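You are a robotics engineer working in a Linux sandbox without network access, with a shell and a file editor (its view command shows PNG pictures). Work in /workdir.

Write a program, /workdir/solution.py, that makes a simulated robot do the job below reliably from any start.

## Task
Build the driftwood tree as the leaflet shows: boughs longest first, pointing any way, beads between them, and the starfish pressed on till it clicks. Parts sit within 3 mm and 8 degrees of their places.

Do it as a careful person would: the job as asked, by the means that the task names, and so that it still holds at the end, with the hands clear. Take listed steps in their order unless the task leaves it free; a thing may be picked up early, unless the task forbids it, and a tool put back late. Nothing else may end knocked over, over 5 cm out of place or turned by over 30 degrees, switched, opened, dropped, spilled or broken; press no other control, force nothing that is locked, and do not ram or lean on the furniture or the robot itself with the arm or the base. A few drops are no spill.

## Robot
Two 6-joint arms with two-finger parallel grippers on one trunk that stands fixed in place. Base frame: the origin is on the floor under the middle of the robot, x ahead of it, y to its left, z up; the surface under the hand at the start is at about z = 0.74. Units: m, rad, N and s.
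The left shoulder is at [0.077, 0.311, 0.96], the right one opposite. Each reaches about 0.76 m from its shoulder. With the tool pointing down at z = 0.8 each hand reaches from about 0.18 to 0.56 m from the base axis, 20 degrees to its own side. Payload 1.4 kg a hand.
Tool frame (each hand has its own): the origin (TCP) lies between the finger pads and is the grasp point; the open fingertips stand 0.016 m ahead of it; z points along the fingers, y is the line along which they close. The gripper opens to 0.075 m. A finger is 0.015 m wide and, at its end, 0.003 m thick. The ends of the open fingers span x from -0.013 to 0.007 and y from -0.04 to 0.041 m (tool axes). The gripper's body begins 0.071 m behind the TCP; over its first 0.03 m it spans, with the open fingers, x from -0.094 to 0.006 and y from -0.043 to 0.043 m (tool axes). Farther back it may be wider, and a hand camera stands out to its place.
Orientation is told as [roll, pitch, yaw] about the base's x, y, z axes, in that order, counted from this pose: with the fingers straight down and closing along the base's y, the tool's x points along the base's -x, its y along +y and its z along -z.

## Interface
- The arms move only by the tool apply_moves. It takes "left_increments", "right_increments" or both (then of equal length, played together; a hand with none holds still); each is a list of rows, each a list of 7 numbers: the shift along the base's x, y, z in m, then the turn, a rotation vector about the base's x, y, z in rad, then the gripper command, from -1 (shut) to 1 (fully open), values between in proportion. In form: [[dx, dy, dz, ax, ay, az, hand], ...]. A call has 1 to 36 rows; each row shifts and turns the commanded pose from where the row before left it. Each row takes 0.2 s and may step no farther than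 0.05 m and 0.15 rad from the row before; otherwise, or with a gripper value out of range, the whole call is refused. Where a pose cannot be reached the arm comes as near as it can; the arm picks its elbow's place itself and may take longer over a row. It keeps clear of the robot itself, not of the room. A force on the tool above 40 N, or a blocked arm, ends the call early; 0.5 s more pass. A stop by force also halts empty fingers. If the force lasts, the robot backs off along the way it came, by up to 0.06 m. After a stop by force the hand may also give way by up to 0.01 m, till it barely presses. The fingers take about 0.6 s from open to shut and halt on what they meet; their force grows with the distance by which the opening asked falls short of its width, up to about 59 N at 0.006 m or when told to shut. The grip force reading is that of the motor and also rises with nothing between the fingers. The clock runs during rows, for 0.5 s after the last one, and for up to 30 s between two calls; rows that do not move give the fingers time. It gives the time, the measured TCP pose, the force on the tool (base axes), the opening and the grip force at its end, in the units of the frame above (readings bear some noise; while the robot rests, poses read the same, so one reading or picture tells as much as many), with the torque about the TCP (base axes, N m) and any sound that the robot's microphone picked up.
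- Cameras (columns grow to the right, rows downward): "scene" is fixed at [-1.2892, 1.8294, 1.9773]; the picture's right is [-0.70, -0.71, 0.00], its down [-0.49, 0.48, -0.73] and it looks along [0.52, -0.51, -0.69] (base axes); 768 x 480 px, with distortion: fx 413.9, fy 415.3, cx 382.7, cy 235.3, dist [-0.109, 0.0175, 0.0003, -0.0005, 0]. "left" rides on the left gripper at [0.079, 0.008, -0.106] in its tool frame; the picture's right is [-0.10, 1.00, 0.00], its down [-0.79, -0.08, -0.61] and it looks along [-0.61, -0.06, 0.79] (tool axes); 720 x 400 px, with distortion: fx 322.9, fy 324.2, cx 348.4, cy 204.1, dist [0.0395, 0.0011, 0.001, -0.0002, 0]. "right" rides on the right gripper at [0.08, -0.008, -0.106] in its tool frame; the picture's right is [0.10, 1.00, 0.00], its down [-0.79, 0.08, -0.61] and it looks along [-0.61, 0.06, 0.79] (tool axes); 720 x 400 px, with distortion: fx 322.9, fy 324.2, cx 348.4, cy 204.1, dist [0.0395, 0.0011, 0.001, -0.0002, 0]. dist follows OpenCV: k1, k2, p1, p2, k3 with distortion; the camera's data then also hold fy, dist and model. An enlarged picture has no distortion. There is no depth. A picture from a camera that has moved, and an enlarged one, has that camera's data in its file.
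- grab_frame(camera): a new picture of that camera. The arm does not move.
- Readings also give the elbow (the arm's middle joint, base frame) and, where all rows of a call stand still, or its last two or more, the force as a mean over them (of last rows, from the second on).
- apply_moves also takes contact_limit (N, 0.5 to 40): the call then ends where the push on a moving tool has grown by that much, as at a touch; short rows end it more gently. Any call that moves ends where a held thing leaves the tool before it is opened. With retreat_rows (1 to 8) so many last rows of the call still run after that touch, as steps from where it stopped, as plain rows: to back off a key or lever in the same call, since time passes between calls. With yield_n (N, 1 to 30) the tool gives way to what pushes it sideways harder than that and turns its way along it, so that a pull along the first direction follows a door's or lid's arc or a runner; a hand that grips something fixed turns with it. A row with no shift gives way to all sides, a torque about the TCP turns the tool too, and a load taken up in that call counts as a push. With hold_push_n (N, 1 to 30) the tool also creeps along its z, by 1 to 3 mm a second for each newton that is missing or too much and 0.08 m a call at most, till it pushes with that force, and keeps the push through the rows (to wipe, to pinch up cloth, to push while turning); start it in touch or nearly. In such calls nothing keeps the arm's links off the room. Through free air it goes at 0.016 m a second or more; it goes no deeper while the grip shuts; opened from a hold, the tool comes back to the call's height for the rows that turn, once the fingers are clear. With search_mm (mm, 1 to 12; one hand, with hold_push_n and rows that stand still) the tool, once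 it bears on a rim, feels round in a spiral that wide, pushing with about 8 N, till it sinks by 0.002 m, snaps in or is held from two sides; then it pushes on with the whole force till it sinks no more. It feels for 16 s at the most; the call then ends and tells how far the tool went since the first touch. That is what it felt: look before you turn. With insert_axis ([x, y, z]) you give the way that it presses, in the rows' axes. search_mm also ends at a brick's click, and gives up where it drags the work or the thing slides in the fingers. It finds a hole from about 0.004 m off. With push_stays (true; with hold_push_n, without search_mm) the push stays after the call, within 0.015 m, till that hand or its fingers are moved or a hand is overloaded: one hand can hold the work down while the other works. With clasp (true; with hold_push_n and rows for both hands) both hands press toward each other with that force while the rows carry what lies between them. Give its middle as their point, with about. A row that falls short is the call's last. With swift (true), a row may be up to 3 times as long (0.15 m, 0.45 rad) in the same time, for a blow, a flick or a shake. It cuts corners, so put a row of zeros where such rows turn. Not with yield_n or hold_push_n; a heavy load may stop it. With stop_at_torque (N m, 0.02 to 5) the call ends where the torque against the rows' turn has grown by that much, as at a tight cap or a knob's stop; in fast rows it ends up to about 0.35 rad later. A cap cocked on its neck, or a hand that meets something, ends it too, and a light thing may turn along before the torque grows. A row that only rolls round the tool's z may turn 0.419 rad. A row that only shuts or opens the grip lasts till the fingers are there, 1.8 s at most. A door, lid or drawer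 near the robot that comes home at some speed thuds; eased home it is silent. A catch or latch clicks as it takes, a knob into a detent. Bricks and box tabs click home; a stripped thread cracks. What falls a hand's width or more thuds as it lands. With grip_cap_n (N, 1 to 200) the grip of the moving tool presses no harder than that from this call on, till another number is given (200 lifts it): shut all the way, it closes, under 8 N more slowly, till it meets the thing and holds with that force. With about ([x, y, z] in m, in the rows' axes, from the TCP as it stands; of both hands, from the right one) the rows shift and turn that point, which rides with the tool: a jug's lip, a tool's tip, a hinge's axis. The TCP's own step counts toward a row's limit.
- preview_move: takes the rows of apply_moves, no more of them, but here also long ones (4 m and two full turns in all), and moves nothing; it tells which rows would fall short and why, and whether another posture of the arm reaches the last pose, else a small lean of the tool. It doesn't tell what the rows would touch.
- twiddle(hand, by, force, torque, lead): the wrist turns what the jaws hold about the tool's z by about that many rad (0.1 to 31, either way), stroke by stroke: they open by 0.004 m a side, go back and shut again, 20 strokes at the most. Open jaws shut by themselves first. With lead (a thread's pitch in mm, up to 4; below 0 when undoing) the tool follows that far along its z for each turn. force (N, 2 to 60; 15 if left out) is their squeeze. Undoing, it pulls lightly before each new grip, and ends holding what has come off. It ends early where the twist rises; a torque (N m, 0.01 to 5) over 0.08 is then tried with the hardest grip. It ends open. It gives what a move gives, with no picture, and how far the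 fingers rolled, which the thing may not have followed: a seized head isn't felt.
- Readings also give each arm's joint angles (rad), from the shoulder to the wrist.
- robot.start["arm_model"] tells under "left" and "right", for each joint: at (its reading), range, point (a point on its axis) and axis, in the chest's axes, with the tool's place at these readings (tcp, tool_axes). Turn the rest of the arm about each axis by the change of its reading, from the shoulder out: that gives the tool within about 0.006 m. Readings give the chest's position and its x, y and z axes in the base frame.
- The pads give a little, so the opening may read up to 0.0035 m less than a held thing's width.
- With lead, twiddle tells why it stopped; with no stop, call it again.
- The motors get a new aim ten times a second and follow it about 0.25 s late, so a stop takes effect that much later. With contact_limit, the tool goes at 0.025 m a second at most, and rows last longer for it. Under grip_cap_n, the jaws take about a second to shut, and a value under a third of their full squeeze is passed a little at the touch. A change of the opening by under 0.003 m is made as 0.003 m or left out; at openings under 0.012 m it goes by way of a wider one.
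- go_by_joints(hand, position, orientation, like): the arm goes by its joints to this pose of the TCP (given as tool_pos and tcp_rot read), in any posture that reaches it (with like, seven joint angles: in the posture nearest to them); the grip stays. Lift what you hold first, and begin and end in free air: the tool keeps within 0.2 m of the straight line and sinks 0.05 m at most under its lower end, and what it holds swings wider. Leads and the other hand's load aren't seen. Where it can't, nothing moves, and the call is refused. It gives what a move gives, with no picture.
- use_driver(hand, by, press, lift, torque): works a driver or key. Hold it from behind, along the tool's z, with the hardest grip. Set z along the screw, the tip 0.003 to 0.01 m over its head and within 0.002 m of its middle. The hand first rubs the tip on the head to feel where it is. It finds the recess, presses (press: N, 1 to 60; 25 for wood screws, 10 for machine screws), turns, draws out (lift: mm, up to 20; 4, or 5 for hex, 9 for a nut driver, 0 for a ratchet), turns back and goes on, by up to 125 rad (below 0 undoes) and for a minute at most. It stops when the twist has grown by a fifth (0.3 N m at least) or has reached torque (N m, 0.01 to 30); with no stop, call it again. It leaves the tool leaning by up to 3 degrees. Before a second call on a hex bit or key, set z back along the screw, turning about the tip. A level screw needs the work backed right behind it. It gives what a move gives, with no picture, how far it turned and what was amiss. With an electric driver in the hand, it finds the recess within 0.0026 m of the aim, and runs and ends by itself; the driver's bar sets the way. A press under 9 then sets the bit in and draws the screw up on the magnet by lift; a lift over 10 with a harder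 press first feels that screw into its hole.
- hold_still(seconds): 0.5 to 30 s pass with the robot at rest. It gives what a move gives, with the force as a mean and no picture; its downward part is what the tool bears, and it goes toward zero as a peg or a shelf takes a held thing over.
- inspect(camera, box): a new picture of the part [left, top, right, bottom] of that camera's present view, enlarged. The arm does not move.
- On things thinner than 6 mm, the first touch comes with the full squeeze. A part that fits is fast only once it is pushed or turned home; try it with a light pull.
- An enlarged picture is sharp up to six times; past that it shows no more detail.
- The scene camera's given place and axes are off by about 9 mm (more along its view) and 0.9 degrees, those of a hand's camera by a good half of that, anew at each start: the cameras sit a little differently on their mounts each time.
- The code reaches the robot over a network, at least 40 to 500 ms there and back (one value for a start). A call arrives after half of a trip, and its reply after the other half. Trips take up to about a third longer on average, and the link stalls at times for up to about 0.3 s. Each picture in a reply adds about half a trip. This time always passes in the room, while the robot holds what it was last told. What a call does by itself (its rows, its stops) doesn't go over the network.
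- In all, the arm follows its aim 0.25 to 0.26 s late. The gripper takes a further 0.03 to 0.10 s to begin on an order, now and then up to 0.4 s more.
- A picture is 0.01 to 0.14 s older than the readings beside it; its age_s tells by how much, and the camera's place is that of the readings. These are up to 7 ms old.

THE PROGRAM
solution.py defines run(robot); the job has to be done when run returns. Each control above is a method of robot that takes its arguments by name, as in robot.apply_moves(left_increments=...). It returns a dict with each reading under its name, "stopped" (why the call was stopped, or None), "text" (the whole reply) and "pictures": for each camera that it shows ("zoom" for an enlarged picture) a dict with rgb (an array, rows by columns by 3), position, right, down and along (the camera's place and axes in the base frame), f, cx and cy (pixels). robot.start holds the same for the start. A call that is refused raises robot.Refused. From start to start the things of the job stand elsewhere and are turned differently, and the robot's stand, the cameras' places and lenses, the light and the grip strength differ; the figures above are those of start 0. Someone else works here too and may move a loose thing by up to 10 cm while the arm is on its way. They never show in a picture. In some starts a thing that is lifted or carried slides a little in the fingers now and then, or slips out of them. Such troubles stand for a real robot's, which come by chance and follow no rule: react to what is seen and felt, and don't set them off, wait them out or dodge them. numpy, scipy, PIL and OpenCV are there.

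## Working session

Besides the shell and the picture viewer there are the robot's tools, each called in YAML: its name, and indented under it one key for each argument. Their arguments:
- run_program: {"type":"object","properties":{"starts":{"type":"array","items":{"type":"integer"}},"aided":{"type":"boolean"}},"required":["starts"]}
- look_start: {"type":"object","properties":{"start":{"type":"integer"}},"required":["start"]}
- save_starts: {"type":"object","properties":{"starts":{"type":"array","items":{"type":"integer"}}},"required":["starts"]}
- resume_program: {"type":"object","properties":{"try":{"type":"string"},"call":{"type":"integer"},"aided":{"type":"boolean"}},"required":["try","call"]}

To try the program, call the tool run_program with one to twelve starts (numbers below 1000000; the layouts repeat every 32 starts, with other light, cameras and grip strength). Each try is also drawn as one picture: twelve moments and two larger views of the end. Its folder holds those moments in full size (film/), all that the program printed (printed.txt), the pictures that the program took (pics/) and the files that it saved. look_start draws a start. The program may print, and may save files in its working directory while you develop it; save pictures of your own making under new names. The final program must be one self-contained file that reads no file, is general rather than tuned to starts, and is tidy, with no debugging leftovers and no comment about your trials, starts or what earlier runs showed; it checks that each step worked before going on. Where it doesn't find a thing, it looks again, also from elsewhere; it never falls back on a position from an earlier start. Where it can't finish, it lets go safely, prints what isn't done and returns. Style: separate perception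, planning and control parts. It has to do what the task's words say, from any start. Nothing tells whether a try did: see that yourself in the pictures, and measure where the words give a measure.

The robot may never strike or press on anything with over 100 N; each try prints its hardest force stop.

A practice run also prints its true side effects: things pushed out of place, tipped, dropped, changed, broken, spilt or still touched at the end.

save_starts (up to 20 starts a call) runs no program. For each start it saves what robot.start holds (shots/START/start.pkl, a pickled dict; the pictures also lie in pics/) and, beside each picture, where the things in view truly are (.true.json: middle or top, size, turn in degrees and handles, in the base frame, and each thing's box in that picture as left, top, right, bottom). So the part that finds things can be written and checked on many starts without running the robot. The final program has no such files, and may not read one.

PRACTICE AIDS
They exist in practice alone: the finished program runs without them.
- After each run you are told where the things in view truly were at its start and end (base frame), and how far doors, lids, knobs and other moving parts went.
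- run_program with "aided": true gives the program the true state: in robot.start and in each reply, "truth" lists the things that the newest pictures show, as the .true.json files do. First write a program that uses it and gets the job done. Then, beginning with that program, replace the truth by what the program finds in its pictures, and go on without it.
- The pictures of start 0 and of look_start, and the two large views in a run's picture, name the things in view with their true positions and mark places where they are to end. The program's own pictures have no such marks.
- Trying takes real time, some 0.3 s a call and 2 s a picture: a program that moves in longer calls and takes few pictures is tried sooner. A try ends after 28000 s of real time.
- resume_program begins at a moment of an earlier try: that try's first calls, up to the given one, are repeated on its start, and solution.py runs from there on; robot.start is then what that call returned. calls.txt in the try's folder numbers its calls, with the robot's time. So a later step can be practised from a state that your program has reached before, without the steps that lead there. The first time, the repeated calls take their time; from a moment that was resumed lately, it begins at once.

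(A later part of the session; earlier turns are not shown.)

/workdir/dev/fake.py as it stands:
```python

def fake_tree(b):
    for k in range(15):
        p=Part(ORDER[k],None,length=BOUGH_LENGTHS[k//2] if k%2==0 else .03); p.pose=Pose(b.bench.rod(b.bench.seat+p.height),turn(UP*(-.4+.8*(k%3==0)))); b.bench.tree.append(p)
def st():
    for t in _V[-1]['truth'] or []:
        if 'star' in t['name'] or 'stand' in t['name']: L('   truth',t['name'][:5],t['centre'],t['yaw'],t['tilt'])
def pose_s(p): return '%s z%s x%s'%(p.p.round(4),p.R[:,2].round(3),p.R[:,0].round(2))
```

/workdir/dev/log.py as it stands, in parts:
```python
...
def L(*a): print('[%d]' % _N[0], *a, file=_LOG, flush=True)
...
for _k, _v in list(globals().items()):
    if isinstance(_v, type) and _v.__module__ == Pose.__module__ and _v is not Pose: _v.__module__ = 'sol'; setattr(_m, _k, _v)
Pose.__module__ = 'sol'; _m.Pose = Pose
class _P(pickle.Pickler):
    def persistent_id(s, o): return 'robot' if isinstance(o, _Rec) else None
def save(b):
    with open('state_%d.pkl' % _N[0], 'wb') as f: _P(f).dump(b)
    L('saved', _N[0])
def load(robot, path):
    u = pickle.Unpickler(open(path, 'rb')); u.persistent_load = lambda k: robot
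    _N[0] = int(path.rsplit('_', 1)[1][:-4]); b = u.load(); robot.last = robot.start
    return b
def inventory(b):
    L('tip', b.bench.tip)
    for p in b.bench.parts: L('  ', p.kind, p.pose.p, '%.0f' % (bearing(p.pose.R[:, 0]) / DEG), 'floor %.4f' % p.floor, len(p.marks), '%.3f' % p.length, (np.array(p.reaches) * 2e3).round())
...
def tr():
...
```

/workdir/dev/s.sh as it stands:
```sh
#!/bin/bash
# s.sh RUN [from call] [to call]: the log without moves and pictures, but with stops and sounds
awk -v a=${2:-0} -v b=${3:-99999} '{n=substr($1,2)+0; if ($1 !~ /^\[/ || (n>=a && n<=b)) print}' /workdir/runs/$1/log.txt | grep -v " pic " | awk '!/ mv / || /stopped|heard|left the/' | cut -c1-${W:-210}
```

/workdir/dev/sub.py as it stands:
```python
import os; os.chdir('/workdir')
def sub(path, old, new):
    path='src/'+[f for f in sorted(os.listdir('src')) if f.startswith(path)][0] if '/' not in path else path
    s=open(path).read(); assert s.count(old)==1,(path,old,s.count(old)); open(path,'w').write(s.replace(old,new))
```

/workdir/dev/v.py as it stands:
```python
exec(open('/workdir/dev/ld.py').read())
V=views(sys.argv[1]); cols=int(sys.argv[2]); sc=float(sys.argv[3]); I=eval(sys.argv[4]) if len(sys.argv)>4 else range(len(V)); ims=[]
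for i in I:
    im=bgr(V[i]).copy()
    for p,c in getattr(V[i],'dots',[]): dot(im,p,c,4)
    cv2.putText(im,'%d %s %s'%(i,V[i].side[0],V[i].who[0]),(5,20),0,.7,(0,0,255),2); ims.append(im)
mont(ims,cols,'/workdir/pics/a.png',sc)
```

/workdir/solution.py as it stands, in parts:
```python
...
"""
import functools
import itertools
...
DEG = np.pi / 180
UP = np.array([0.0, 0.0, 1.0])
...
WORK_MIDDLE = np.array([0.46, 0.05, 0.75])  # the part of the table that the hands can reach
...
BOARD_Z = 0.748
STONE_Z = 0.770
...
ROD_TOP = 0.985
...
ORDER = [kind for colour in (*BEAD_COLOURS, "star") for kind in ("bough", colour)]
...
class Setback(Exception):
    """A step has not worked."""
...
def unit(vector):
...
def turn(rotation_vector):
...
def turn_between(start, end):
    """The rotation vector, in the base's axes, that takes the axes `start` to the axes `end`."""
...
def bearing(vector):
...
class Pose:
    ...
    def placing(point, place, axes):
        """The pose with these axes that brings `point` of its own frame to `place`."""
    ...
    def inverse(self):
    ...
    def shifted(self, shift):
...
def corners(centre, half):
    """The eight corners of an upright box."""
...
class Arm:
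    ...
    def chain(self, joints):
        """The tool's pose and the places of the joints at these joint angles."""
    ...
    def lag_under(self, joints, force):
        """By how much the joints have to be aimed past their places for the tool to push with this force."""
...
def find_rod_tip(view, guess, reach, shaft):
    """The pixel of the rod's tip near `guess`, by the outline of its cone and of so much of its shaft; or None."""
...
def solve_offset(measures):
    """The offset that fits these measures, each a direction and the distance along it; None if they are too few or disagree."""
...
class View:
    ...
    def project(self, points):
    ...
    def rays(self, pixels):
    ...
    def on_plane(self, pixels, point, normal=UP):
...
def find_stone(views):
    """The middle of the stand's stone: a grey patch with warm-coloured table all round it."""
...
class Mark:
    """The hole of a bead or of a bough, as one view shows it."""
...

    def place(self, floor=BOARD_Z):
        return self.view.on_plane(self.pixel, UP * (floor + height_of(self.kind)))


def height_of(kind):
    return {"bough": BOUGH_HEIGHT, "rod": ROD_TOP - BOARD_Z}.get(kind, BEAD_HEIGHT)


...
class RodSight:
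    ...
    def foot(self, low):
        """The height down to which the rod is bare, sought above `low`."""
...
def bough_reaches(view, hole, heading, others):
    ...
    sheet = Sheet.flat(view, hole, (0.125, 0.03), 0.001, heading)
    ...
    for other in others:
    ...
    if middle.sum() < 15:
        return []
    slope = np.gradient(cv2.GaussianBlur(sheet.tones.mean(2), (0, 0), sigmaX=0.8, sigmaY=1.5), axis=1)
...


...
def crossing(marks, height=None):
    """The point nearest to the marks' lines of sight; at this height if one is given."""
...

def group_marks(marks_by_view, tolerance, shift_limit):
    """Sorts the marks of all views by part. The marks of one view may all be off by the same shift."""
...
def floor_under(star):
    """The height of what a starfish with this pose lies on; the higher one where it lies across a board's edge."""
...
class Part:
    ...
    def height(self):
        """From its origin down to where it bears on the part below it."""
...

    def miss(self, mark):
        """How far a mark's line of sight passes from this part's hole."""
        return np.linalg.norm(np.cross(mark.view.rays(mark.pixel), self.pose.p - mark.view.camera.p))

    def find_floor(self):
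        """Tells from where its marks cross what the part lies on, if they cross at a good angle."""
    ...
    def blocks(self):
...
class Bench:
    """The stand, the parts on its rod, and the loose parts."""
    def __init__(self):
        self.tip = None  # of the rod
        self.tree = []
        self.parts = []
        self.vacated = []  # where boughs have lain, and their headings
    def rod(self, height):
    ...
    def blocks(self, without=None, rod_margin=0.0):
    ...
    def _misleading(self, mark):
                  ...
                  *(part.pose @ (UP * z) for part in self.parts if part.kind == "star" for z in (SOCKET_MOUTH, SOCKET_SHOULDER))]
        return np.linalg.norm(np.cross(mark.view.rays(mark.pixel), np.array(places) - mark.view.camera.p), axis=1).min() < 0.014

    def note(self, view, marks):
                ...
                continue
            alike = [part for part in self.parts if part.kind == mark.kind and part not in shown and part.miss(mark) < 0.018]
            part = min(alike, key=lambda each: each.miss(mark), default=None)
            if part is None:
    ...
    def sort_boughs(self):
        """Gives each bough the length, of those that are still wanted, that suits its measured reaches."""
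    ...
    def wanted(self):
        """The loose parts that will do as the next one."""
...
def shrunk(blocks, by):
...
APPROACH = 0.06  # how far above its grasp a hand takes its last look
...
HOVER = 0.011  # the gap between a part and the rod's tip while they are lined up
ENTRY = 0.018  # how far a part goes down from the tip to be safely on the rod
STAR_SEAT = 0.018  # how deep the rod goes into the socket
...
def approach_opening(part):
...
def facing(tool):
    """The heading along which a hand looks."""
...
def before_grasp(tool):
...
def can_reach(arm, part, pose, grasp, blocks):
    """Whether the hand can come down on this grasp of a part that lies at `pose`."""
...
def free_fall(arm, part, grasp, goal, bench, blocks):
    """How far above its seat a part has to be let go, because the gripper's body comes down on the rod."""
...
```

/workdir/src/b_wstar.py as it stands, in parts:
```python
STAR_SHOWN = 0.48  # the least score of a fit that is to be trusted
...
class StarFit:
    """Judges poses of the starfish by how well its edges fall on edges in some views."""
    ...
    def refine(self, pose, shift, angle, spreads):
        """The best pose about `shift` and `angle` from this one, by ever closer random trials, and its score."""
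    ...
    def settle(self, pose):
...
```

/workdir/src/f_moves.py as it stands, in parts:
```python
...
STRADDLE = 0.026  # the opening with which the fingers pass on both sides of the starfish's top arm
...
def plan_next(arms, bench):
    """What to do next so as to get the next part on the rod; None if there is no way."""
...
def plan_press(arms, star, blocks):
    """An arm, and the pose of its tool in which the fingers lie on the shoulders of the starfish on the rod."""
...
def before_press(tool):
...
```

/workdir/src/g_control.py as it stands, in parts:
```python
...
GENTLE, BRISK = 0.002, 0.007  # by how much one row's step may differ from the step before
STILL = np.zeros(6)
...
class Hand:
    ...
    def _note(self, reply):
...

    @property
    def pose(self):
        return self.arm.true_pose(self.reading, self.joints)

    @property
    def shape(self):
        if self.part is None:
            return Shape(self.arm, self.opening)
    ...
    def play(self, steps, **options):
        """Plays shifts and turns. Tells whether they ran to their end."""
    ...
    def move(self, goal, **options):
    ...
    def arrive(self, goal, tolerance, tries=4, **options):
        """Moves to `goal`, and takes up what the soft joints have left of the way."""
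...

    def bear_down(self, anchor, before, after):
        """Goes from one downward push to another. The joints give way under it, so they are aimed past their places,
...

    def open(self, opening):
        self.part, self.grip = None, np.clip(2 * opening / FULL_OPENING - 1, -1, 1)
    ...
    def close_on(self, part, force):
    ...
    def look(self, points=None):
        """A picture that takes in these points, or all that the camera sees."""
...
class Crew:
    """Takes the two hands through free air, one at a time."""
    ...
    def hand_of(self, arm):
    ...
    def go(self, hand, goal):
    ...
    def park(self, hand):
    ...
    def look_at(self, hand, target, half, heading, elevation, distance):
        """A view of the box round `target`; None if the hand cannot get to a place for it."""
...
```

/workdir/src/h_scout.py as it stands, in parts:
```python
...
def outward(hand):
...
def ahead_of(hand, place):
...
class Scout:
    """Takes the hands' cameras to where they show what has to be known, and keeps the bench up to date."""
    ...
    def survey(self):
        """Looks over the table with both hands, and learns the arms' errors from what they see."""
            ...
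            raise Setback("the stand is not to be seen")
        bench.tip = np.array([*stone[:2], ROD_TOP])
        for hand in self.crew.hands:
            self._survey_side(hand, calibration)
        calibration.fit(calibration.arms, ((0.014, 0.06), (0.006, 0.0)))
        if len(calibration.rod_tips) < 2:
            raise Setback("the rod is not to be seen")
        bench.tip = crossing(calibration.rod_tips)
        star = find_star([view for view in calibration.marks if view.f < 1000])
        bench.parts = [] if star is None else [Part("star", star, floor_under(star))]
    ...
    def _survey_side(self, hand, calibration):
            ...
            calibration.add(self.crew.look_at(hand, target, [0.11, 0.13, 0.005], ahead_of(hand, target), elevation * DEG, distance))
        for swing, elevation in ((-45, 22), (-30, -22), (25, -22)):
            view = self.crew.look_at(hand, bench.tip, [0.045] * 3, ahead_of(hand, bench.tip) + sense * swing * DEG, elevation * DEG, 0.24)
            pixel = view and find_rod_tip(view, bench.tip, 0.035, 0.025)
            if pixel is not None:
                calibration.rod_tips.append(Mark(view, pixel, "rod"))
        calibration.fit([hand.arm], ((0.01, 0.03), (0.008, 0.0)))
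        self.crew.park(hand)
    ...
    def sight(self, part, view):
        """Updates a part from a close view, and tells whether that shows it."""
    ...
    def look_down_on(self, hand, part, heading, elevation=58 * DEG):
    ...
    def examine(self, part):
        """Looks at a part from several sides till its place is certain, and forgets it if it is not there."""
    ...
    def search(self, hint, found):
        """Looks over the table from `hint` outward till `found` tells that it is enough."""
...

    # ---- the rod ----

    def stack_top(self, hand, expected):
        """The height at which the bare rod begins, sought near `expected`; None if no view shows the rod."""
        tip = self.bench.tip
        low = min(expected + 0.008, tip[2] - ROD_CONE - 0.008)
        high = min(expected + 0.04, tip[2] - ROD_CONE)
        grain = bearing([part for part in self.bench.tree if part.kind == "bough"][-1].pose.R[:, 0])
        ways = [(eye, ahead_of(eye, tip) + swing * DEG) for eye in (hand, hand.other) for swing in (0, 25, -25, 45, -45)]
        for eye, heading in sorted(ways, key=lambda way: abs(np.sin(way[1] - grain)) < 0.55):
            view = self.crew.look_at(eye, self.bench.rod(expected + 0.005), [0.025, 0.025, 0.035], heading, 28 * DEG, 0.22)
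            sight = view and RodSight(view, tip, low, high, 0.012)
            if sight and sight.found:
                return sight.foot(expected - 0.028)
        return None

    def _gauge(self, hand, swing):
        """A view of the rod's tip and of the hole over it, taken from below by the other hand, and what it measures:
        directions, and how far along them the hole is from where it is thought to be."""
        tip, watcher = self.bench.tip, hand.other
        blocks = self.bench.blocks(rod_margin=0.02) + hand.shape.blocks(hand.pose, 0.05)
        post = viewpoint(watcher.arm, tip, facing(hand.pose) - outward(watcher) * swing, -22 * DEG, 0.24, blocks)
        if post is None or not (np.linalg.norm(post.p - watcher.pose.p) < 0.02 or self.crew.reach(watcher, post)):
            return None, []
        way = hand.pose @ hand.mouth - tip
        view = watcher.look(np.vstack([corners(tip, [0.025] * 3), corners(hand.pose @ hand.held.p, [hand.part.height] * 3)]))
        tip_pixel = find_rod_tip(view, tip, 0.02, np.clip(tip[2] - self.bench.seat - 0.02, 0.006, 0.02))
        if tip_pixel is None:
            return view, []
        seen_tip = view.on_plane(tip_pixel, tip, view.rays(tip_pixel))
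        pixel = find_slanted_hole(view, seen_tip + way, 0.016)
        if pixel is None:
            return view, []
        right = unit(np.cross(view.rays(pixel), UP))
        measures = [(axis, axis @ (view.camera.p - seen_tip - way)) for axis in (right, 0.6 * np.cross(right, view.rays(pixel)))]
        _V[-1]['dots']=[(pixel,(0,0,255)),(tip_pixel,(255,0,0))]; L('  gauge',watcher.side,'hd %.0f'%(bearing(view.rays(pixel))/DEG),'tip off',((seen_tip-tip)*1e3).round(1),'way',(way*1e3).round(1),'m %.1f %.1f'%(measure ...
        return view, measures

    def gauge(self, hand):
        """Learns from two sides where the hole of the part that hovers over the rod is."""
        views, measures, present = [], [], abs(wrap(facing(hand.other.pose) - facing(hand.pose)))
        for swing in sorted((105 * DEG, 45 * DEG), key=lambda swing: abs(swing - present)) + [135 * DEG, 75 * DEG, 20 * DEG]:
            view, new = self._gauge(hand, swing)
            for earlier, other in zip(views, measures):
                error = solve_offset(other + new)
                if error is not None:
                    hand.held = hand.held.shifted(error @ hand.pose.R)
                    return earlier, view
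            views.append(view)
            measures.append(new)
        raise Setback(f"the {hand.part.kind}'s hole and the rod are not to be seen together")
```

```bash
cd /workdir; python3 - <<'E'
exec(open('/workdir/dev/sub.py').read())
# ---- perception
sub('b_views','''    def place(self, floor=BOARD_Z):
        return self.view.on_plane(self.pixel, UP * (floor + height_of(self.kind)))
''','''    def place(self, floor=BOARD_Z):
        return self.view.on_plane(self.pixel, UP * (floor + height_of(self.kind)))

    def miss(self, points):
        """How far its line of sight passes from these points."""
        return np.linalg.norm(np.cross(self.view.rays(self.pixel), points - self.view.camera.p), axis=-1)
''')
sub('d_','''    def miss(self, mark):
        """How far a mark's line of sight passes from this part's hole."""
        return np.linalg.norm(np.cross(mark.view.rays(mark.pixel), self.pose.p - mark.view.camera.p))

''','')
sub('d_','''return np.linalg.norm(np.cross(mark.view.rays(mark.pixel), np.array(places) - mark.view.camera.p), axis=1).min() < 0.014''','return mark.miss(np.array(places)).min() < 0.014')
sub('d_','part.miss(mark) < 0.018','mark.miss(part.pose.p) < 0.018')
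sub('d_','key=lambda each: each.miss(mark)','key=lambda each: mark.miss(each.pose.p)')
sub('d_','''        self.tip = None  # of the rod
''','''        self.tip = None  # of the rod
        self.tip_certain = False
''')
sub('d_','''    @property
    def seat(self):''','''    def put_stand(self, place):
        self.tip = np.array([*place[:2], ROD_TOP])
        for part in self.tree:
            part.pose = Pose(self.rod(part.pose.p[2]), part.pose.R)

    @property
    def seat(self):''')
sub('c_','''def group_marks(''','''def agreed_crossing(marks):
    """Where most of the marks' lines of sight cross; None if no two of them agree on the height of the rod's tip."""
    for count in range(len(marks), 1, -1):
        for some in itertools.combinations(marks, count):
            place = crossing(some, ROD_TOP)
            if max(mark.miss(place) for mark in some) < 0.004:
                return place
    return None


def group_marks(''')
sub('c_','def agreed_crossing(marks):\n    """Where most of the marks\' lines of sight cross; None if no two of them agree on the height of the rod\'s tip."""','def agreed_rod_tip(marks):\n    """The place of the rod\'s tip on which most of these marks of it agree; None if no two of them do."""')
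s=open('src/b_wstar.py').read()+'''

def find_upright_star(view, guess):
    """The pose of the starfish on the rod, sought near the pose `guess`; or None."""
    fit = StarFit([view])
    starts = [Pose(guess.p, turn(UP * swing * DEG) @ guess.R) for swing in (0, -30, 30)]
    pose, score = max((fit.settle(fit.refine(start, 0.003, 6 * DEG, np.geomspace(0.0025, 0.001, 10))[0]) for start in starts),
                      key=lambda result: result[1])
    'L' in globals() and L('  upright %.2f' % score, (pose.p - guess.p) * 1e3, pose.R[2, 2], bearing(pose.R[:, 0]) / DEG)  # DEV
    if score < STAR_SHOWN or pose.R[2, 2] < np.cos(15 * DEG):
        return None
    return Pose(view.on_plane(view.project(pose.p), guess.p, unit((pose.p - view.camera.p) * [1, 1, 0])), turn(UP * bearing(pose.R[:, 0])))
'''
open('src/b_wstar.py','w').write(s)
# ---- scout
sub('h_','''        bench.tip = np.array([*stone[:2], ROD_TOP])
        for hand in self.crew.hands:''','''        bench.put_stand(stone)
        for hand in self.crew.hands:''')
sub('h_','''        if len(calibration.rod_tips) < 2:
            raise Setback("the rod is not to be seen")
        bench.tip = crossing(calibration.rod_tips)
''','''        self._place_rod(calibration.rod_tips)
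''')
sub('h_','''            bench.tip = np.array([*stone[:2], ROD_TOP])
''','''            bench.put_stand(stone)
''')
sub('h_','''        for swing, elevation in ((-45, 22), (-30, -22), (25, -22)):
            view = self.crew.look_at(hand, bench.tip, [0.045] * 3, ahead_of(hand, bench.tip) + sense * swing * DEG, elevation * DEG, 0.24)
            pixel = view and find_rod_tip(view, bench.tip, 0.035, 0.025)
            if pixel is not None:
                calibration.rod_tips.append(Mark(view, pixel, "rod"))
''','''        calibration.rod_tips += self._rod_tip_marks(hand)
''')
sub('h_','''    # ---- the rod ----

''','''    # ---- the rod ----

    def _rod_tip_marks(self, hand):
        tip, marks = self.bench.tip, []
        for swing, elevation in ((-45, 22), (-30, -22), (25, -22)):
            view = self.crew.look_at(hand, tip, [0.045] * 3, ahead_of(hand, tip) + outward(hand) * swing * DEG, elevation * DEG, 0.24)
            pixel = view and find_rod_tip(view, tip, 0.035, self.bench.bare_shaft)
            if pixel is not None:
                marks.append(Mark(view, pixel, "rod"))
        return marks

    def _place_rod(self, marks):
        tip = agreed_rod_tip(marks)
        'L' in globals() and L('rod', tip, [round(mark.miss(tip) * 1e3, 1) for mark in marks if tip is not None])  # DEV
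        if tip is None:
            raise Setback("the rod is not to be seen")
        self.bench.put_stand(tip)
        self.bench.tip_certain = True

    def locate_rod(self):
        """Finds the stand anew, for it may have been moved."""
        views, place = [], self.bench.rod(STONE_Z)
        for hand in self.crew.hands:
            views.append(self.crew.look_at(hand, place, [0.2, 0.22, 0.005], ahead_of(hand, place), 55 * DEG, 0.38))
            self.crew.park(hand)
        stone = find_stone(list(filter(None, views))) if any(views) else None
        if stone is not None and np.linalg.norm((stone - place)[:2]) > 0.025:
            self.bench.put_stand(stone)
        self._place_rod([mark for hand in self.crew.hands for mark in self._rod_tip_marks(hand)])

    def star_on_rod(self, hand, star):
        """Tells whether a view shows the starfish on the rod, and then refines its pose."""
        view = self.crew.look_at(hand, star.pose.p, [0.05] * 3, ahead_of(hand, star.pose.p), -20 * DEG, 0.22)
        pose = view and find_upright_star(view, star.pose)
        star.pose = pose or star.pose
        return pose is not None

''')
sub('h_','find_rod_tip(view, tip, 0.02, np.clip(tip[2] - self.bench.seat - 0.02, 0.006, 0.02))','find_rod_tip(view, tip, 0.02, self.bench.bare_shaft)')
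sub('h_','''        raise Setback(f"the {hand.part.kind}'s hole and''','''        self.bench.tip_certain = False
        raise Setback(f"the {hand.part.kind}'s hole and''')
sub('d_','''    @property
    def next_kind(self):''','''    @property
    def bare_shaft(self):
        """How much of the rod under its cone can be counted on to show."""
        return np.clip(ROD_TOP - self.seat - 0.02, 0.006, 0.022)

    @property
    def next_kind(self):''')
# ---- control
s=open('src/g_control.py').read()
a=s.index('    def bear_down('); b=s.index('    def open(')
s=s[:a]+'''    def _bear_down(self, anchor, before, after):
        """Goes from one downward push to another. The joints give way under it, so they are aimed past their places,
        and what the tool has strayed sideways or turned from the reading `anchor` is taken up."""
        aims = [self.arm.chain(self.joints + self.arm.lag_under(self.joints, -UP * force))[0] for force in (before, after)]
        step = np.r_[aims[1].p - aims[0].p + (anchor.p - self.reading.p) * [1, 1, 0],
                     turn_between(aims[0].R, aims[1].R) + turn_between(self.reading.R, anchor.R)]
        count = 3 + int(abs(after - before) / 5)
        return self.play([step / count] * count + [STILL] * 2)

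    def press(self, force):
        """Presses down on what the tool rests on, and lets up again. Tells whether that has borne it, and whether it clicked."""
        anchor, push = self.reading, 0
        for higher in (3, 6, 8, 10, force):
            ran, push = self._bear_down(anchor, push, higher), higher
            borne = anchor.p[2] - self.reading.p[2] < 0.015 + 0.001 * push
            clicked = any(sound in self.reply["text"] for sound in ("click", "snap"))
            if clicked or not (ran and borne):
                break
        if ran:
            self._bear_down(anchor, push, 0)
        return borne, clicked

'''+s[b:]
open('src/g_control.py','w').write(s)
E
cat > src/i_job.py <<'E'


# ======================================================================================
# The job
# ======================================================================================

TRIES = 10  # for each step
PRESSES = (19, 24, 30)  # the forces with which the starfish is pressed, one after the other
GOOD_GRIPS = {"bough": (0.018, 0.03), "star": (0.03, 0.044), "bead": (0.0203, 0.027)}  # openings at which a part is well held


class Builder:
    def __init__(self, robot):
        self.mishaps = (Setback, robot.Refused, np.linalg.LinAlgError)
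        self.bench = Bench()
        self.crew = Crew(robot, self.bench)
        self.scout = Scout(self.crew)
        self.last_seen = WORK_MIDDLE  # where a part that has gone missing was last
        self.surveyed = self.clicked = False

    # ---- choosing a part ----

    def choose(self):
        """A plan for the next part, or for one that has to be moved first."""
        bench = self.bench
        for part in bench.wanted():
            if not part.certain:
                self.scout.examine(part)
        if not bench.wanted() and not self.scout.search(self.last_seen, bench.wanted):
            raise Setback(f"the next {bench.next_kind} is not to be found")
        plan = plan_next(self.crew.arms, bench)
        if plan is None:
            places = np.array([part.pose.p for part in bench.wanted()])
            for part in [part for part in bench.parts if np.linalg.norm(places - part.pose.p, axis=1).min() < 0.12]:
                self.scout.examine(part)
            raise Setback(f"the next {bench.next_kind} cannot be taken as it lies")
        if not plan.part.certain:
            self.scout.examine(plan.part)
            return self.choose()
        return plan

    # ---- taking it, and laying it down ----

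    def confirm(self, part, view):
        self.last_seen = part.pose.p
        if not self.scout.sight(part, view):
            part.certain = False
            raise Setback(f"the {part.kind} is not where it was")

    def take(self, hand, plan):
        bench, part, grasp = self.bench, plan.part, plan.grasp
        hand.open(approach_opening(part))
        part.marks = []
        self.confirm(part, self.scout.look_down_on(hand, part, facing(part.pose @ grasp)))
        self.crew.go(hand, before_grasp(part.pose @ grasp))
        self.confirm(part, hand.look(corners(part.pose.p, [0.045, 0.045, 0.008])))
        is_due = part in bench.wanted() or not plan.on_rod
        if not (is_due and can_reach(hand.arm, part, part.pose, grasp, shrunk(bench.blocks([part]), 0.002))):
            raise Setback(f"the {part.kind} does not lie as it seemed")
        tool = part.pose @ grasp
        part.certain = False
        hand.arrive(tool.shifted(UP * 0.022), np.array([0.0015, 0.0015, 0.006]), 3)
        hand.arrive(tool, 0.001, 3, contact_limit=8)
        hand.close_on(part, 60 if part.kind == "bough" else 20)
        hand.held = Pose(hand.held.p * [1, 0, 1], hand.held.R)
        least, most = GOOD_GRIPS.get(part.kind, GOOD_GRIPS["bead"])
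        if not least < hand.opening < most:
            hand.open(approach_opening(part))
            raise Setback(f"the fingers have no good grip on the {part.kind}")
        bench.parts.remove(part)
        if part.kind == "bough":
            bench.vacated.append((part.pose.p - UP * part.height, bearing(part.pose.R[:, 0])))
        hand.move(hand.pose.shifted(UP * APPROACH))

    def lay_down(self, hand, goal):
        part, tool = hand.part, goal @ hand.held.inverse()
        self.crew.go(hand, tool.shifted(UP * APPROACH))
        hand.arrive(tool.shifted(UP * 0.015), np.array([0.003, 0.003, 0.006]), 2)
        hand.move(tool.shifted(-UP * 0.002), contact_limit=5)
        part.pose, part.floor = goal, floor_under(goal) if part.kind == "star" else goal.p[2] - part.height
        self.bench.parts.append(part)
        hand.open(approach_opening(part))
        hand.move(before_grasp(hand.pose))

    # ---- on the rod ----

    def line_up(self, hand, axes):
        """Moves the held part till its hole is just over the rod's tip. Gives the tool's pose at which the two would meet."""
        tip = self.bench.tip
        for attempt in range(6):
            self.scout.gauge(hand)
            offset = hand.pose @ hand.mouth - tip
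            L('offset', offset * 1e3); tr()  # DEV
            meeting = Pose.placing(hand.mouth, tip, axes)
            if np.linalg.norm(offset[:2]) < 0.0013 + 0.0002 * attempt and 0.002 < offset[2] < 2 * HOVER:
                return meeting
            hand.arrive(meeting.shifted(UP * HOVER), np.array([0.0007, 0.0007, 0.004]), 2)
        raise Setback(f"the {hand.part.kind} cannot be lined up with the rod")

    @staticmethod
    def lower(hand, goal):
        """Tells whether the hand has got down to `goal`. If not, it no longer pushes."""
        ran = hand.move(goal, contact_limit=6, pace=GENTLE / 2)
        lag = hand.pose.p - goal.p
        L('lower', lag * 1e3)  # DEV
        if ran and np.linalg.norm(lag) > 0.009:
            hand.move(hand.pose.shifted(UP * lag[2]))
        return np.linalg.norm(lag) <= 0.009

    def thread(self, hand, goal):
        bench, part, grasp = self.bench, hand.part, hand.held.inverse()
        meeting = Pose.placing(hand.mouth, bench.tip, (goal @ grasp).R)
        fall = free_fall(hand.arm, part, grasp, goal, bench, bench.blocks())
        self.crew.go(hand, meeting.shifted(UP * 3 * HOVER))
        for _ in range(2):
            hand.arrive(meeting.shifted(UP * 1.5 * HOVER), np.array([0.002, 0.002, 0.004]), 2)
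            meeting = self.line_up(hand, meeting.R)
            if self.lower(hand, meeting.shifted(-UP * ENTRY)):
                break
        else:
            hand.arrive(meeting.shifted(UP * 2 * HOVER), 0.004)
            raise Setback(f"the {part.kind} does not go on the rod")
        self.crew.park(hand.other)
        depth = max(bench.tip[2] - (goal.p[2] - part.height) - fall, ENTRY)
        for stage in np.linspace(ENTRY, depth, int((depth - ENTRY) / 0.04 + 1.95))[1:]:
            if not self.lower(hand, meeting.shifted(-UP * stage)):
                break
        self.let_go(hand)

    def is_on_rod(self, hand):
        mouth = hand.pose @ hand.mouth
        return np.linalg.norm((mouth - self.bench.tip)[:2]) < 0.02 and mouth[2] < self.bench.tip[2] - 0.006

    def let_go(self, hand):
        """Opens the fingers, and sees whether what they had has become a part of the tree or where else it is."""
        bench, part, pose = self.bench, hand.part, hand.pose @ hand.held
        self.last_seen = pose.p
        hand.open(approach_opening(part))
        hand.move(hand.pose.shifted(-hand.pose.R[:, 2] * 0.05))
        if np.linalg.norm((pose.p - bench.tip)[:2]) < 0.03:
            seat = ROD_TOP - STAR_SEAT if part.kind == "star" else bench.seat
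            part.pose = Pose(bench.rod(seat + part.height), turn(UP * bearing(pose.R[:, 0])))
            bench.tree.append(part)
            if part.kind == "star" or self.scout.stack_reaches(hand, bench.seat, part.height / 2):
                return
            bench.tree.pop()
        count = sum(other.kind == part.kind for other in bench.parts)
        self.scout.search(pose.p, lambda: sum(other.kind == part.kind for other in bench.parts) > count)

    def press_star(self):
        """Presses on the starfish's shoulders, harder each time, till it clicks."""
        bench, star = self.bench, self.bench.tree[-1]
        hand = self.crew.hand_of(plan_press(self.crew.arms, star, bench.blocks([star]))[0])
        self.crew.park(hand.other)
        seen = self.scout.star_on_rod(hand, star)
        tool = plan_press([hand.arm], star, bench.blocks([star]))[1]
        above, tolerance = tool.shifted(UP * 0.012), np.array([0.001, 0.001, 0.005])
        hand.open(STRADDLE)
        self.crew.go(hand, before_press(tool))
        hand.arrive(above, tolerance, 3)
        for force in PRESSES:
            hand.move(tool.shifted(-UP * 0.004))
            borne, self.clicked = hand.press(force)
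            L('press', force, borne, self.clicked)  # DEV
            hand.arrive(above, tolerance * [3, 3, 1], 3)
            if self.clicked or not borne:
                break
        hand.move(before_press(tool))
        if not (self.clicked or borne or seen):
            bench.tree.pop()
        if not self.clicked:
            raise Setback("the starfish has not clicked home")

    # ---- the whole ----

    def free_hands(self):
        """Puts down what the hands still hold after a setback."""
        for hand in self.crew.hands:
            if hand.part and (hand.emptied or self.is_on_rod(hand)):
                self.let_go(hand)
            elif hand.part:
                self.lay_down(hand, hand.part.pose)
            elif hand.pose.p[2] < BOARD_Z + APPROACH:
                hand.move(hand.pose.shifted(UP * APPROACH))

    def step(self):
        self.free_hands()
        if not self.surveyed:
            self.scout.survey()
            self.surveyed = True
            self.bench.sort_boughs(); inventory(self); save(self)  # DEV
        elif len(self.bench.tree) == len(ORDER):
            self.press_star()
        elif not self.bench.tip_certain:
            self.scout.locate_rod()
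        else:
            plan = self.choose()
            L('plan', len(self.bench.tree), plan.part.kind, '%.3f' % plan.part.length, plan.part.pose.p, plan.arm.side, plan.on_rod, plan.grasp.p)  # DEV
            hand = self.crew.hand_of(plan.arm)
            self.take(hand, plan)
            (self.thread if plan.on_rod else self.lay_down)(hand, plan.goal)

    def attempt(self, action):
        try:
            action()
        except self.mishaps as mishap:
            print(f"With {len(self.bench.tree)} parts on the rod: {mishap}.")
            L('SETBACK', mishap)  # DEV

    def build(self):
        tries = collections.Counter()
        while not self.clicked and tries[len(self.bench.tree)] < TRIES:
            tries[len(self.bench.tree)] += 1
            self.attempt(self.step)

    def clear_away(self):
        self.attempt(self.free_hands)
        for hand in self.crew.hands if self.bench.tip is not None else ():
            self.attempt(functools.partial(self.crew.park, hand))


def run(robot):
    builder = Builder(robot)
    builder.build()
    builder.clear_away()
    if builder.clicked:
        print("The tree is built, and the starfish has clicked home.")
    else:
        print("Not done:", *(f"{kind}," for kind in ORDER[len(builder.bench.tree):]), "pressing the starfish home.")
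E
python3 - <<'E'
exec(open('/workdir/dev/sub.py').read())
sub('a_','import functools','import collections\nimport functools')
sub('h_','''    def stack_top(self, hand, expected):
        """The height at which the bare rod begins, sought near `expected`; None if no view shows the rod."""
''','''    def stack_reaches(self, hand, expected, tolerance):
        """Whether the parts on the rod are seen to reach up to this height."""
''')
sub('h_','''                return sight.foot(expected - 0.028)
        return None
''','''                top = sight.foot(expected - 0.028)
                L('stack', len(self.bench.tree), round((top - expected) * 1e3, 1)); tr()  # DEV
                votes.append(top > expected - tolerance)
                if votes in ([True], [False, False]) or len(votes) == 3:
                    break
        return bool(votes) and votes[-1]
''')
sub('h_','''        for eye, heading in sorted(ways,''','''        votes = []
        for eye, heading in sorted(ways,''')
sub('h_','''                    hand.held = hand.held.shifted(error @ hand.pose.R)
                    return earlier, view
            views.append(view)
            measures.append(new)
''','''                    hand.held = hand.held.shifted(error @ hand.pose.R)
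                    return
            measures.append(new)
''')
sub('h_','''        views, measures, present = [], [], abs''','''        measures, present = [], abs''')
sub('h_','''            view, new = self._gauge(hand, swing)
            for earlier, other in zip(views, measures):
                error = solve_offset(other + new)''','''            new = self._gauge(hand, swing)
            for earlier in measures:
                error = solve_offset(earlier + new)''')
sub('h_','''        """A view of the rod's tip and of the hole over it, taken from below by the other hand, and what it measures:
        directions, and how far along them the hole is from where it is thought to be."""''','''        """What the other hand sees, from below, of the rod's tip and of the hole over it:
        directions, and how far along them the hole is from where it is thought to be."""''')
s=open('src/h_scout.py').read().replace('return None, []','return []').replace('return view, []','return []').replace('return view, measures','return measures'); open('src/h_scout.py','w').write(s)
s=open('dev/log.py').read().replace("        if isinstance(_v","        if isinstance(_v").replace("def save(b):\n    with open('state_%d.pkl' % _N[0], 'wb') as f: _P(f).dump(b)","def save(b):\n    m = b.mishaps; b.mishaps = None\n    with open('state_%d.pkl' % _N[0], 'wb') as f: _P(f).dump(b)\n    b.mishaps = m").replace("robot.last = robot.start\n","robot.last = robot.start\n    b.mishaps = (Setback, robot.Refused, np.linalg.LinAlgError)\n    for h in b.crew.hands: h._note(robot.start)\n")
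open('dev/log.py','w').write(s)
E
cat > dev/e18.py <<'E'

def dev_run(robot):
    b=load(robot,'/workdir/runs/023_start0/state_66.pkl'); fake_tree(b); b.surveyed=True; b.clicked=False; b.bench.tip_certain=True
    b.build(); b.clear_away(); L('clicked',b.clicked); b.crew.hands[0].look(); st()
E
dev/build.sh dev/fake.py dev/e18.py dev/log.py; python3 -m pyflakes solution.py 2>/dev/null | head
```

```text
2100 solution.py
```

resume_program:
  try: "023_start0"
  call: 66
  aided: true

```text
start 0: the program ran to its end; ended at 542 s after 150 calls; force stops 0; side effects: none; picture: runs/029_start0/film.png
truly, at the start (base frame, m): driftwood bough middle [0.532, -0.185, 0.755], turned 5.0 degrees; teal glass bead middle [0.513, 0.291, 0.754], turned -92.0 degrees; driftwood bough middle [0.524, 0.464, 0.755], turned -4.0 degrees; teal glass bead middle [0.454, -0.132, 0.754], turned -87.0 degrees; driftwood bough middle [0.547, 0.348, 0.755], turned -1.0 degrees; teal glass bead middle [0.432, 0.41, 0.754], turned -92.0 degrees; driftwood bough middle [0.562, -0.068, 0.755], turned 5.0 degrees; green glass bead middle [0.441, -0.075, 0.754], turned -87.0 degrees; driftwood bough middle [0.574, -0.125, 0.755], turned 1.0 degrees; green glass bead middle [0.426, 0.352, 0.754], turned -92.0 degrees; driftwood bough middle [0.577, 0.404, 0.755], turned -1.0 degrees; white glass bead middle [0.487, 0.408, 0.754], turned -92.0 degrees; driftwood bough middle [0.585, -0.009, 0.755], turned 5.0 degrees; white glass bead middle [0.459, 0.289, 0.754], turned -12.0 degrees; driftwood bough middle [0.59, 0.288, 0.755], turned -4.0 degrees; starfish topper middle [0.43, -0.014, 0.756], turned -100.0 degrees
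truly, at the end (base frame, m): driftwood bough middle [0.533, -0.186, 0.755], turned 5.0 degrees; teal glass bead middle [0.513, 0.291, 0.754], turned -92.0 degrees; driftwood bough middle [0.524, 0.464, 0.755], turned -4.0 degrees; teal glass bead middle [0.455, -0.132, 0.754], turned -87.0 degrees; driftwood bough middle [0.547, 0.348, 0.755], turned -1.0 degrees; teal glass bead middle [0.432, 0.41, 0.754], turned -92.0 degrees; driftwood bough middle [0.562, -0.068, 0.755], turned 5.0 degrees; green glass bead middle [0.442, -0.075, 0.754], turned -87.0 degrees; driftwood bough middle [0.574, -0.125, 0.755], turned 1.0 degrees; green glass bead middle [0.426, 0.352, 0.754], turned -92.0 degrees; driftwood bough middle [0.577, 0.404, 0.755], turned -1.0 degrees; white glass bead middle [0.487, 0.408, 0.754], turned -92.0 degrees; driftwood bough middle [0.585, -0.009, 0.755], turned 5.0 degrees; white glass bead middle [0.459, 0.289, 0.754], turned -12.0 degrees; driftwood bough middle [0.59, 0.288, 0.755], turned -4.0 degrees; starfish topper middle [0.508, 0.144, 1.003], turned 73.0 degrees
With 15 parts on the rod: the fingers have no good grip on the star.
With 15 parts on the rod: the fingers have no good grip on the star.
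With 15 parts on the rod: the fingers have no good grip on the star.
With 15 parts on the rod: the star is not where it was.
```

```bash
cd /workdir; W=200 dev/s.sh 029_start0; grep "close_on" runs/029_start0/log.txt | cut -c1-170; python3 dev/v.py 029_start0 6 .36 "range(0,24)"
```

```text
[72] plan 15 star 0.030 [ 0.4234 -0.0129  0.7558] left False [ 0.0164 -0.0029  0.0039]
[76]   refit 0.61 miss 1.0
[78]   refit 0.60 miss 0.5
[84] SETBACK the fingers have no good grip on the star
[91] plan 15 star 0.030 [ 0.4227 -0.0122  0.7575] left False [ 0.0143 -0.0034  0.0047]
[94]   refit 0.61 miss 1.8
[96]   refit 0.61 miss 1.9
[101]  mv l 2 close_on/take/step/attempt d [0. 0. 0.] p [0.4123, -0.019, 0.7771] F [-0.4, -0.6, -0.2] w 0.012 0.1 stopped in row 2 (left hand): the held thing left the tool; the commanded pose is now 
[102] SETBACK the fingers have no good grip on the star
[109] plan 15 star 0.030 [ 0.4238 -0.0169  0.7578] left False [ 0.0146 -0.0008  0.0011]
[112]   refit 0.63 miss 0.2
[114]   refit 0.68 miss 0.8
[121] SETBACK the fingers have no good grip on the star
[160] plan 15 star 0.030 [ 0.4394 -0.0274  0.7566] left True [ 0.0084  0.     -0.0097]
[162] SETBACK the star is not where it was
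[168] plan 15 star 0.030 [ 0.438  -0.0277  0.7572] left True [ 0.009   0.     -0.0095]
[173]   refit 0.66 miss 2.4
[175]   refit 0.64 miss 1.9
[186]     score 0.54 / 0.30
[186]     score 0.72 / 0.11
[186]   gauge right hd 44 tip off [-0.1  1.5 -2.6] way [ 1.2 -0.6 19.4] m 1.8 -0.6
[188]     score 0.66 / 0.30
[188]     score 0.66 / 0.11
[188]   gauge right hd 85 tip off [-0.2 -0.6  1.5] way [ 1.2 -0.5 19.2] m 2.0 -0.2
[190]     score 0.58 / 0.30
[190]     score 0.69 / 0.11
[190]   gauge right hd 98 tip off [-2.3 -1.   1.5] way [ 1.1 -0.2 19.3] m 2.0 -0.6
[190] offset [ 3.1359 -0.7136 18.7395]
[190]    truth ('topper', [0.51, 0.143, 1.039], 75.0, 2)
[193]     score 0.66 / 0.30
[193]     score 0.71 / 0.11
[193]   gauge right hd 85 tip off [-0.5 -0.7  1.7] way [ 0.3 -0.6 11.8] m 0.4 -0.4
[195]     score 0.56 / 0.30
[195]     score 0.59 / 0.11
[195]   gauge right hd 26 tip off [ 0.7 -0.6 -1.4] way [ 0.3 -0.3 11.5] m 0.0 1.0
[195] offset [ 0.6617 -0.0023 12.0154]
[195]    truth ('topper', [0.508, 0.144, 1.032], 75.0, 2)
[196] lower [0.6641 0.2981 3.1057]
[201]   upright 0.70 [-2.6296  0.4188 -3.2857] 0.9999849781160546 170.6750927830228
[210]  mv l 6 _bear_down/press/press_star/step d [-39.5  18.7 -77.3] p [0.5164, 0.1398, 1.0395] F [-2.9, 0.8, 4.2] w 0.0255 0.1 heard: snap stopped in row 6 (left hand): the arm was blocked (hand on s
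[210] press 19 True True
[215] clicked True
[216]    truth starf [0.508, 0.144, 1.003] 73.0 0
[216]    truth stone [0.508, 0.145, 0.862] -90.0 0
[216] cpu 25.788211880000002
[83]  mv l 2 close_on/take/step/attempt d [0. 0. 0.] p [0.414, -0.0211, 0.7776] F [0.4, 0.7, 3.7] w 0.0278 1.2
[101]  mv l 2 close_on/take/step/attempt d [0. 0. 0.] p [0.4123, -0.019, 0.7771] F [-0.4, -0.6, -0.2] w 0.012 0.1 stopped in row 2 (left hand): the held thing left the to
[120]  mv l 2 close_on/take/step/attempt d [0. 0. 0.] p [0.4204, -0.0288, 0.7776] F [-1.2, 0.2, 2.9] w 0.0 19.5
[180]  mv l 2 close_on/take/step/attempt d [0. 0. 0.] p [0.4453, -0.0382, 0.7779] F [0.3, 0.1, 2.6] w 0.0407 17.4
```

View /workdir/pics/a.png

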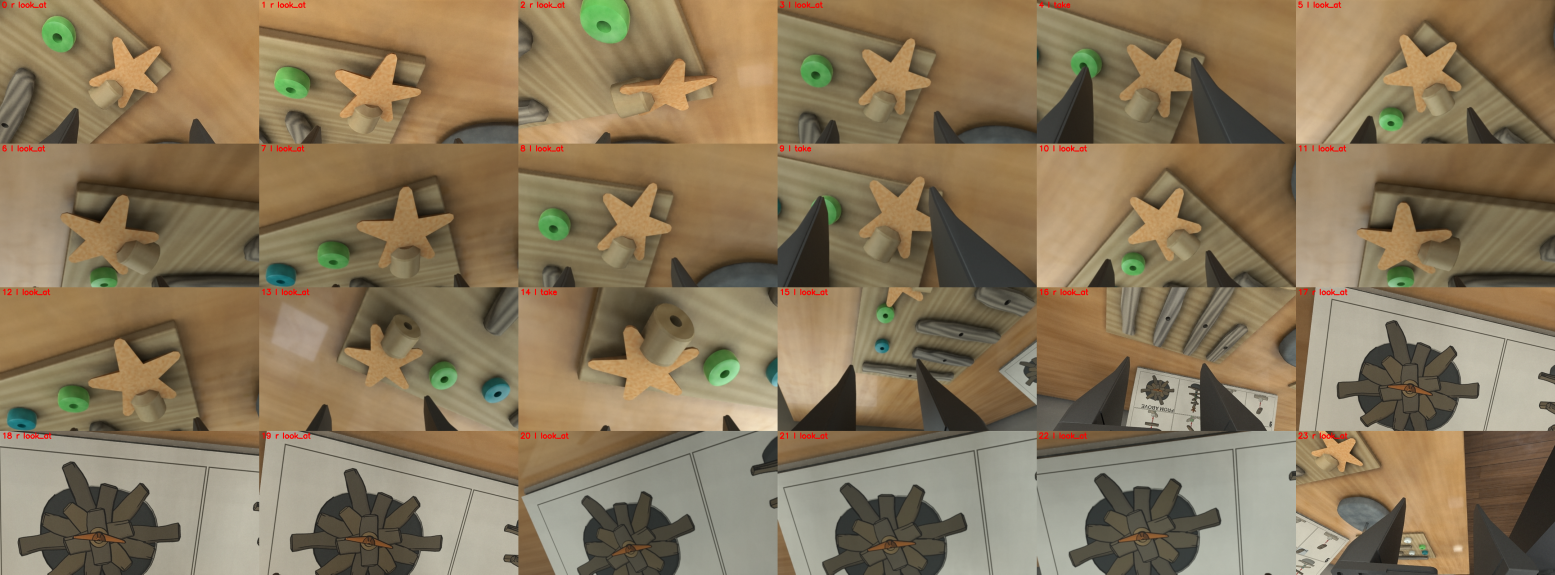

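```bash
cd /workdir; awk '{n=substr($1,2)+0} n>=119 && n<=168' runs/029_start0/log.txt | cut -c1-150; python3 dev/v.py 029_start0 4 .5 "range(24,36)"
```

```text
[119]  mv l 5 arrive/take d [-0.5  0.7 -3.7] p [0.4215, -0.0288, 0.7801] F [-0.4, 0.5, 5.9] w 0.0561 0.2
[120]  mv l 2 close_on/take/step/attempt d [0. 0. 0.] p [0.4204, -0.0288, 0.7776] F [-1.2, 0.2, 2.9] w 0.0 19.5
[121]  mv l 2 open/take/step/attempt d [0. 0. 0.] p [0.4281, -0.0357, 0.7819] F [-0.9, -0.5, 3.8] w 0.0561 0.1
[121] SETBACK the fingers have no good grip on the star
[122]  mv l 14 free_hands/step d [ 0.1  0.6 60.3] p [0.4182, -0.027, 0.8251] F [1.6, -1.1, -0.5] w 0.0561 0.1
[123]  mv r 5 _travel/reach/look_at d [-1.1 -0.1 -1.8] p [0.2773, -0.3778, 1.0263] F [0.5, 0.9, -0.3] w 0.075 0.1
[124]  mv r 4 _travel/reach/look_at d [ 0.1 -0.  -0.7] p [0.2767, -0.3779, 1.0253] F [0.1, 0.4, 1.0] w 0.075 0.1
[125]  mv r 4 _travel/reach/look_at d [0.7 0.1 0.3] p [0.2767, -0.3779, 1.0254] F [-0.3, 0.2, 0.2] w 0.075 0.0
[126]  mv r 4 _travel/reach/look_at d [0.7 0.1 0.2] p [0.2777, -0.3775, 1.0252] F [0.4, 0.2, 0.7] w 0.075 0.1
[127]  mv r 5 _travel/reach/look_at d [-0.3 -0.3  0.4] p [0.2778, -0.3779, 1.0254] F [-0.1, 0.1, -0.1] w 0.075 0.1
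[128]  mv r 4 _travel/reach/look_at d [-0.4  0.1  0.2] p [0.2777, -0.3778, 1.0254] F [-0.6, -0.6, -0.5] w 0.075 0.0
[129]  mv r 4 _travel/reach/look_at d [-0.3 -0.   0.2] p [0.2777, -0.3778, 1.0254] F [0.6, 0.2, -0.3] w 0.075 0.0
[130]  mv r 4 _travel/reach/look_at d [-0.3 -0.   0.2] p [0.2774, -0.3787, 1.0255] F [0.1, 0.0, 0.8] w 0.075 0.2
[131]  mv r 4 _travel/reach/look_at d [-0.   0.9  0.1] p [0.2775, -0.3781, 1.0259] F [0.0, 0.4, -0.5] w 0.075 0.1
[132]  mv l 25 _travel/reach/look_at d [  8.9 -46.1  58.4] p [0.4291, -0.0715, 0.8826] F [0.5, -1.3, -0.4] w 0.0561 0.1
[133]  pic 15 l look_at/search/choose
[134]  mv l 33 _travel/reach/look_at d [-153.6  459.9  151.4] p [0.2764, 0.387, 1.0375] F [-0.6, -0.3, 0.1] w 0.0561 0.0
[135]  mv r 24 _travel/reach/look_at d [ 282.7  246.3 -157.7] p [0.5592, -0.1322, 0.8714] F [-1.4, -0.3, -0.3] w 0.075 0.0
[136]  pic 16 r look_at/search/choose
[137]  mv r 12 _travel/reach/look_at d [77.7 28.9  2.9] p [0.6373, -0.1031, 0.8708] F [-0.4, -1.1, -0.1] w 0.075 0.1
[138]  pic 17 r look_at/look_down_on/_place_star
[139]  mv r 10 _travel/reach/look_at d [ 15.   32.8 -20. ] p [0.6532, -0.0705, 0.855] F [0.7, 0.2, -0.2] w 0.075 0.0
[140]  pic 18 r look_at/look_down_on/_place_star
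[141]  mv r 10 _travel/reach/look_at d [  4.9 -32.8  -4.2] p [0.6566, -0.1016, 0.8431] F [1.2, 0.5, -0.1] w 0.075 0.0
[142]  pic 19 r look_at/look_down_on/_place_star
[143]  mv r 28 _travel/reach/look_at d [-378.7 -276.3  181.6] p [0.2811, -0.3785, 1.0294] F [-0.2, 0.7, 1.2] w 0.075 0.0
[144]  mv l 36 _travel/reach/look_at d [ 353.5 -407.6 -182.7] p [0.6277, -0.0201, 0.8572] F [-0.6, -0.1, 0.7] w 0.0561 0.0
[145]  mv l 3 _travel/reach/look_at d [0. 0. 0.] p [0.6278, -0.0201, 0.8573] F [-1.3, 1.1, 0.4] w 0.0561 0.1
[146]  pic 20 l look_at/look_down_on/_place_star
[147]  mv l 10 _travel/reach/look_at d [ -6.7 -39.7  -2.2] p [0.6228, -0.059, 0.8558] F [-1.7, 1.3, 0.4] w 0.0561 0.0
[148]  pic 21 l look_at/look_down_on/_place_star
[149]  mv l 9 _travel/reach/look_at d [-34.4 -23.5   1.2] p [0.5886, -0.0817, 0.8548] F [0.2, 0.6, -1.0] w 0.0561 0.0
[150]  pic 22 l look_at/look_down_on/_place_star
[151]  mv l 36 _travel/reach/look_at d [-304.7  468.5  181.9] p [0.2836, 0.386, 1.0363] F [1.0, 0.8, 0.9] w 0.0561 0.1
[152]  mv l 5 _travel/reach/look_at d [-8.6  1.6 -2.6] p [0.275, 0.3878, 1.0334] F [1.2, -0.7, 0.8] w 0.0561 0.1
[153]  mv r 24 _travel/reach/look_at d [  11.4  372.2 -161.2] p [0.29, -0.008, 0.868] F [-0.9, -0.2, 0.0] w 0.075 0.2
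[154]  pic 23 r look_at/search/choose
[155]  mv r 14 _travel/reach/look_at d [137.1 -22.3 -29.7] p [0.4258, -0.0276, 0.8399] F [-0.3, 0.1, -0.3] w 0.075 0.0
[156]  pic 24 r look_at/look_down_on/_place_star
[157]  mv r 14 _travel/reach/look_at d [-23.6  -1.1 -12.4] p [0.4037, -0.0305, 0.8238] F [0.3, 0.3, 0.0] w 0.075 0.0
[158]  pic 25 r look_at/look_down_on/_place_star
[159]  mv r 17 _travel/reach/look_at d [ 12.  -29.1   4.3] p [0.4152, -0.0583, 0.8282] F [0.3, 0.6, 0.1] w 0.075 0.2
[160]  pic 26 r look_at/look_down_on/_place_star
[160] plan 15 star 0.030 [ 0.4394 -0.0274  0.7566] left True [ 0.0084  0.     -0.0097]
[161]  mv l 2 open/take/step/attempt d [0. 0. 0.] p [0.2748, 0.3878, 1.0332] F [0.0, 0.1, 0.3] w 0.0561 0.1
[162]  mv r 23 _travel/reach/look_at d [-137.8 -319.4  197.4] p [0.2783, -0.3773, 1.0267] F [-0.2, 0.4, 0.4] w 0.075 0.1
[162] SETBACK the star is not where it was
[163]  mv r 25 _travel/reach/look_at d [ 155.5  349.1 -195.1] p [0.4335, -0.0295, 0.8337] F [0.0, 0.5, 0.9] w 0.075 0.0
[164]  pic 27 r look_at/look_down_on/_place_star
[165]  mv r 14 _travel/reach/look_at d [-23.6   2.5 -13.5] p [0.4096, -0.0274, 0.8171] F [0.6, 0.0, 0.0] w 0.075 0.1
[166]  pic 28 r look_at/look_down_on/_place_star
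[167]  mv r 17 _travel/reach/look_at d [ 13.5 -30.5   3.8] p [0.4225, -0.0572, 0.8205] F [-0.4, 0.4, 0.1] w 0.075 0.0
[168]  pic 29 r look_at/look_down_on/_place_star
[168] plan 15 star 0.030 [ 0.438  -0.0277  0.7572] left True [ 0.009   0.     -0.0095]
```

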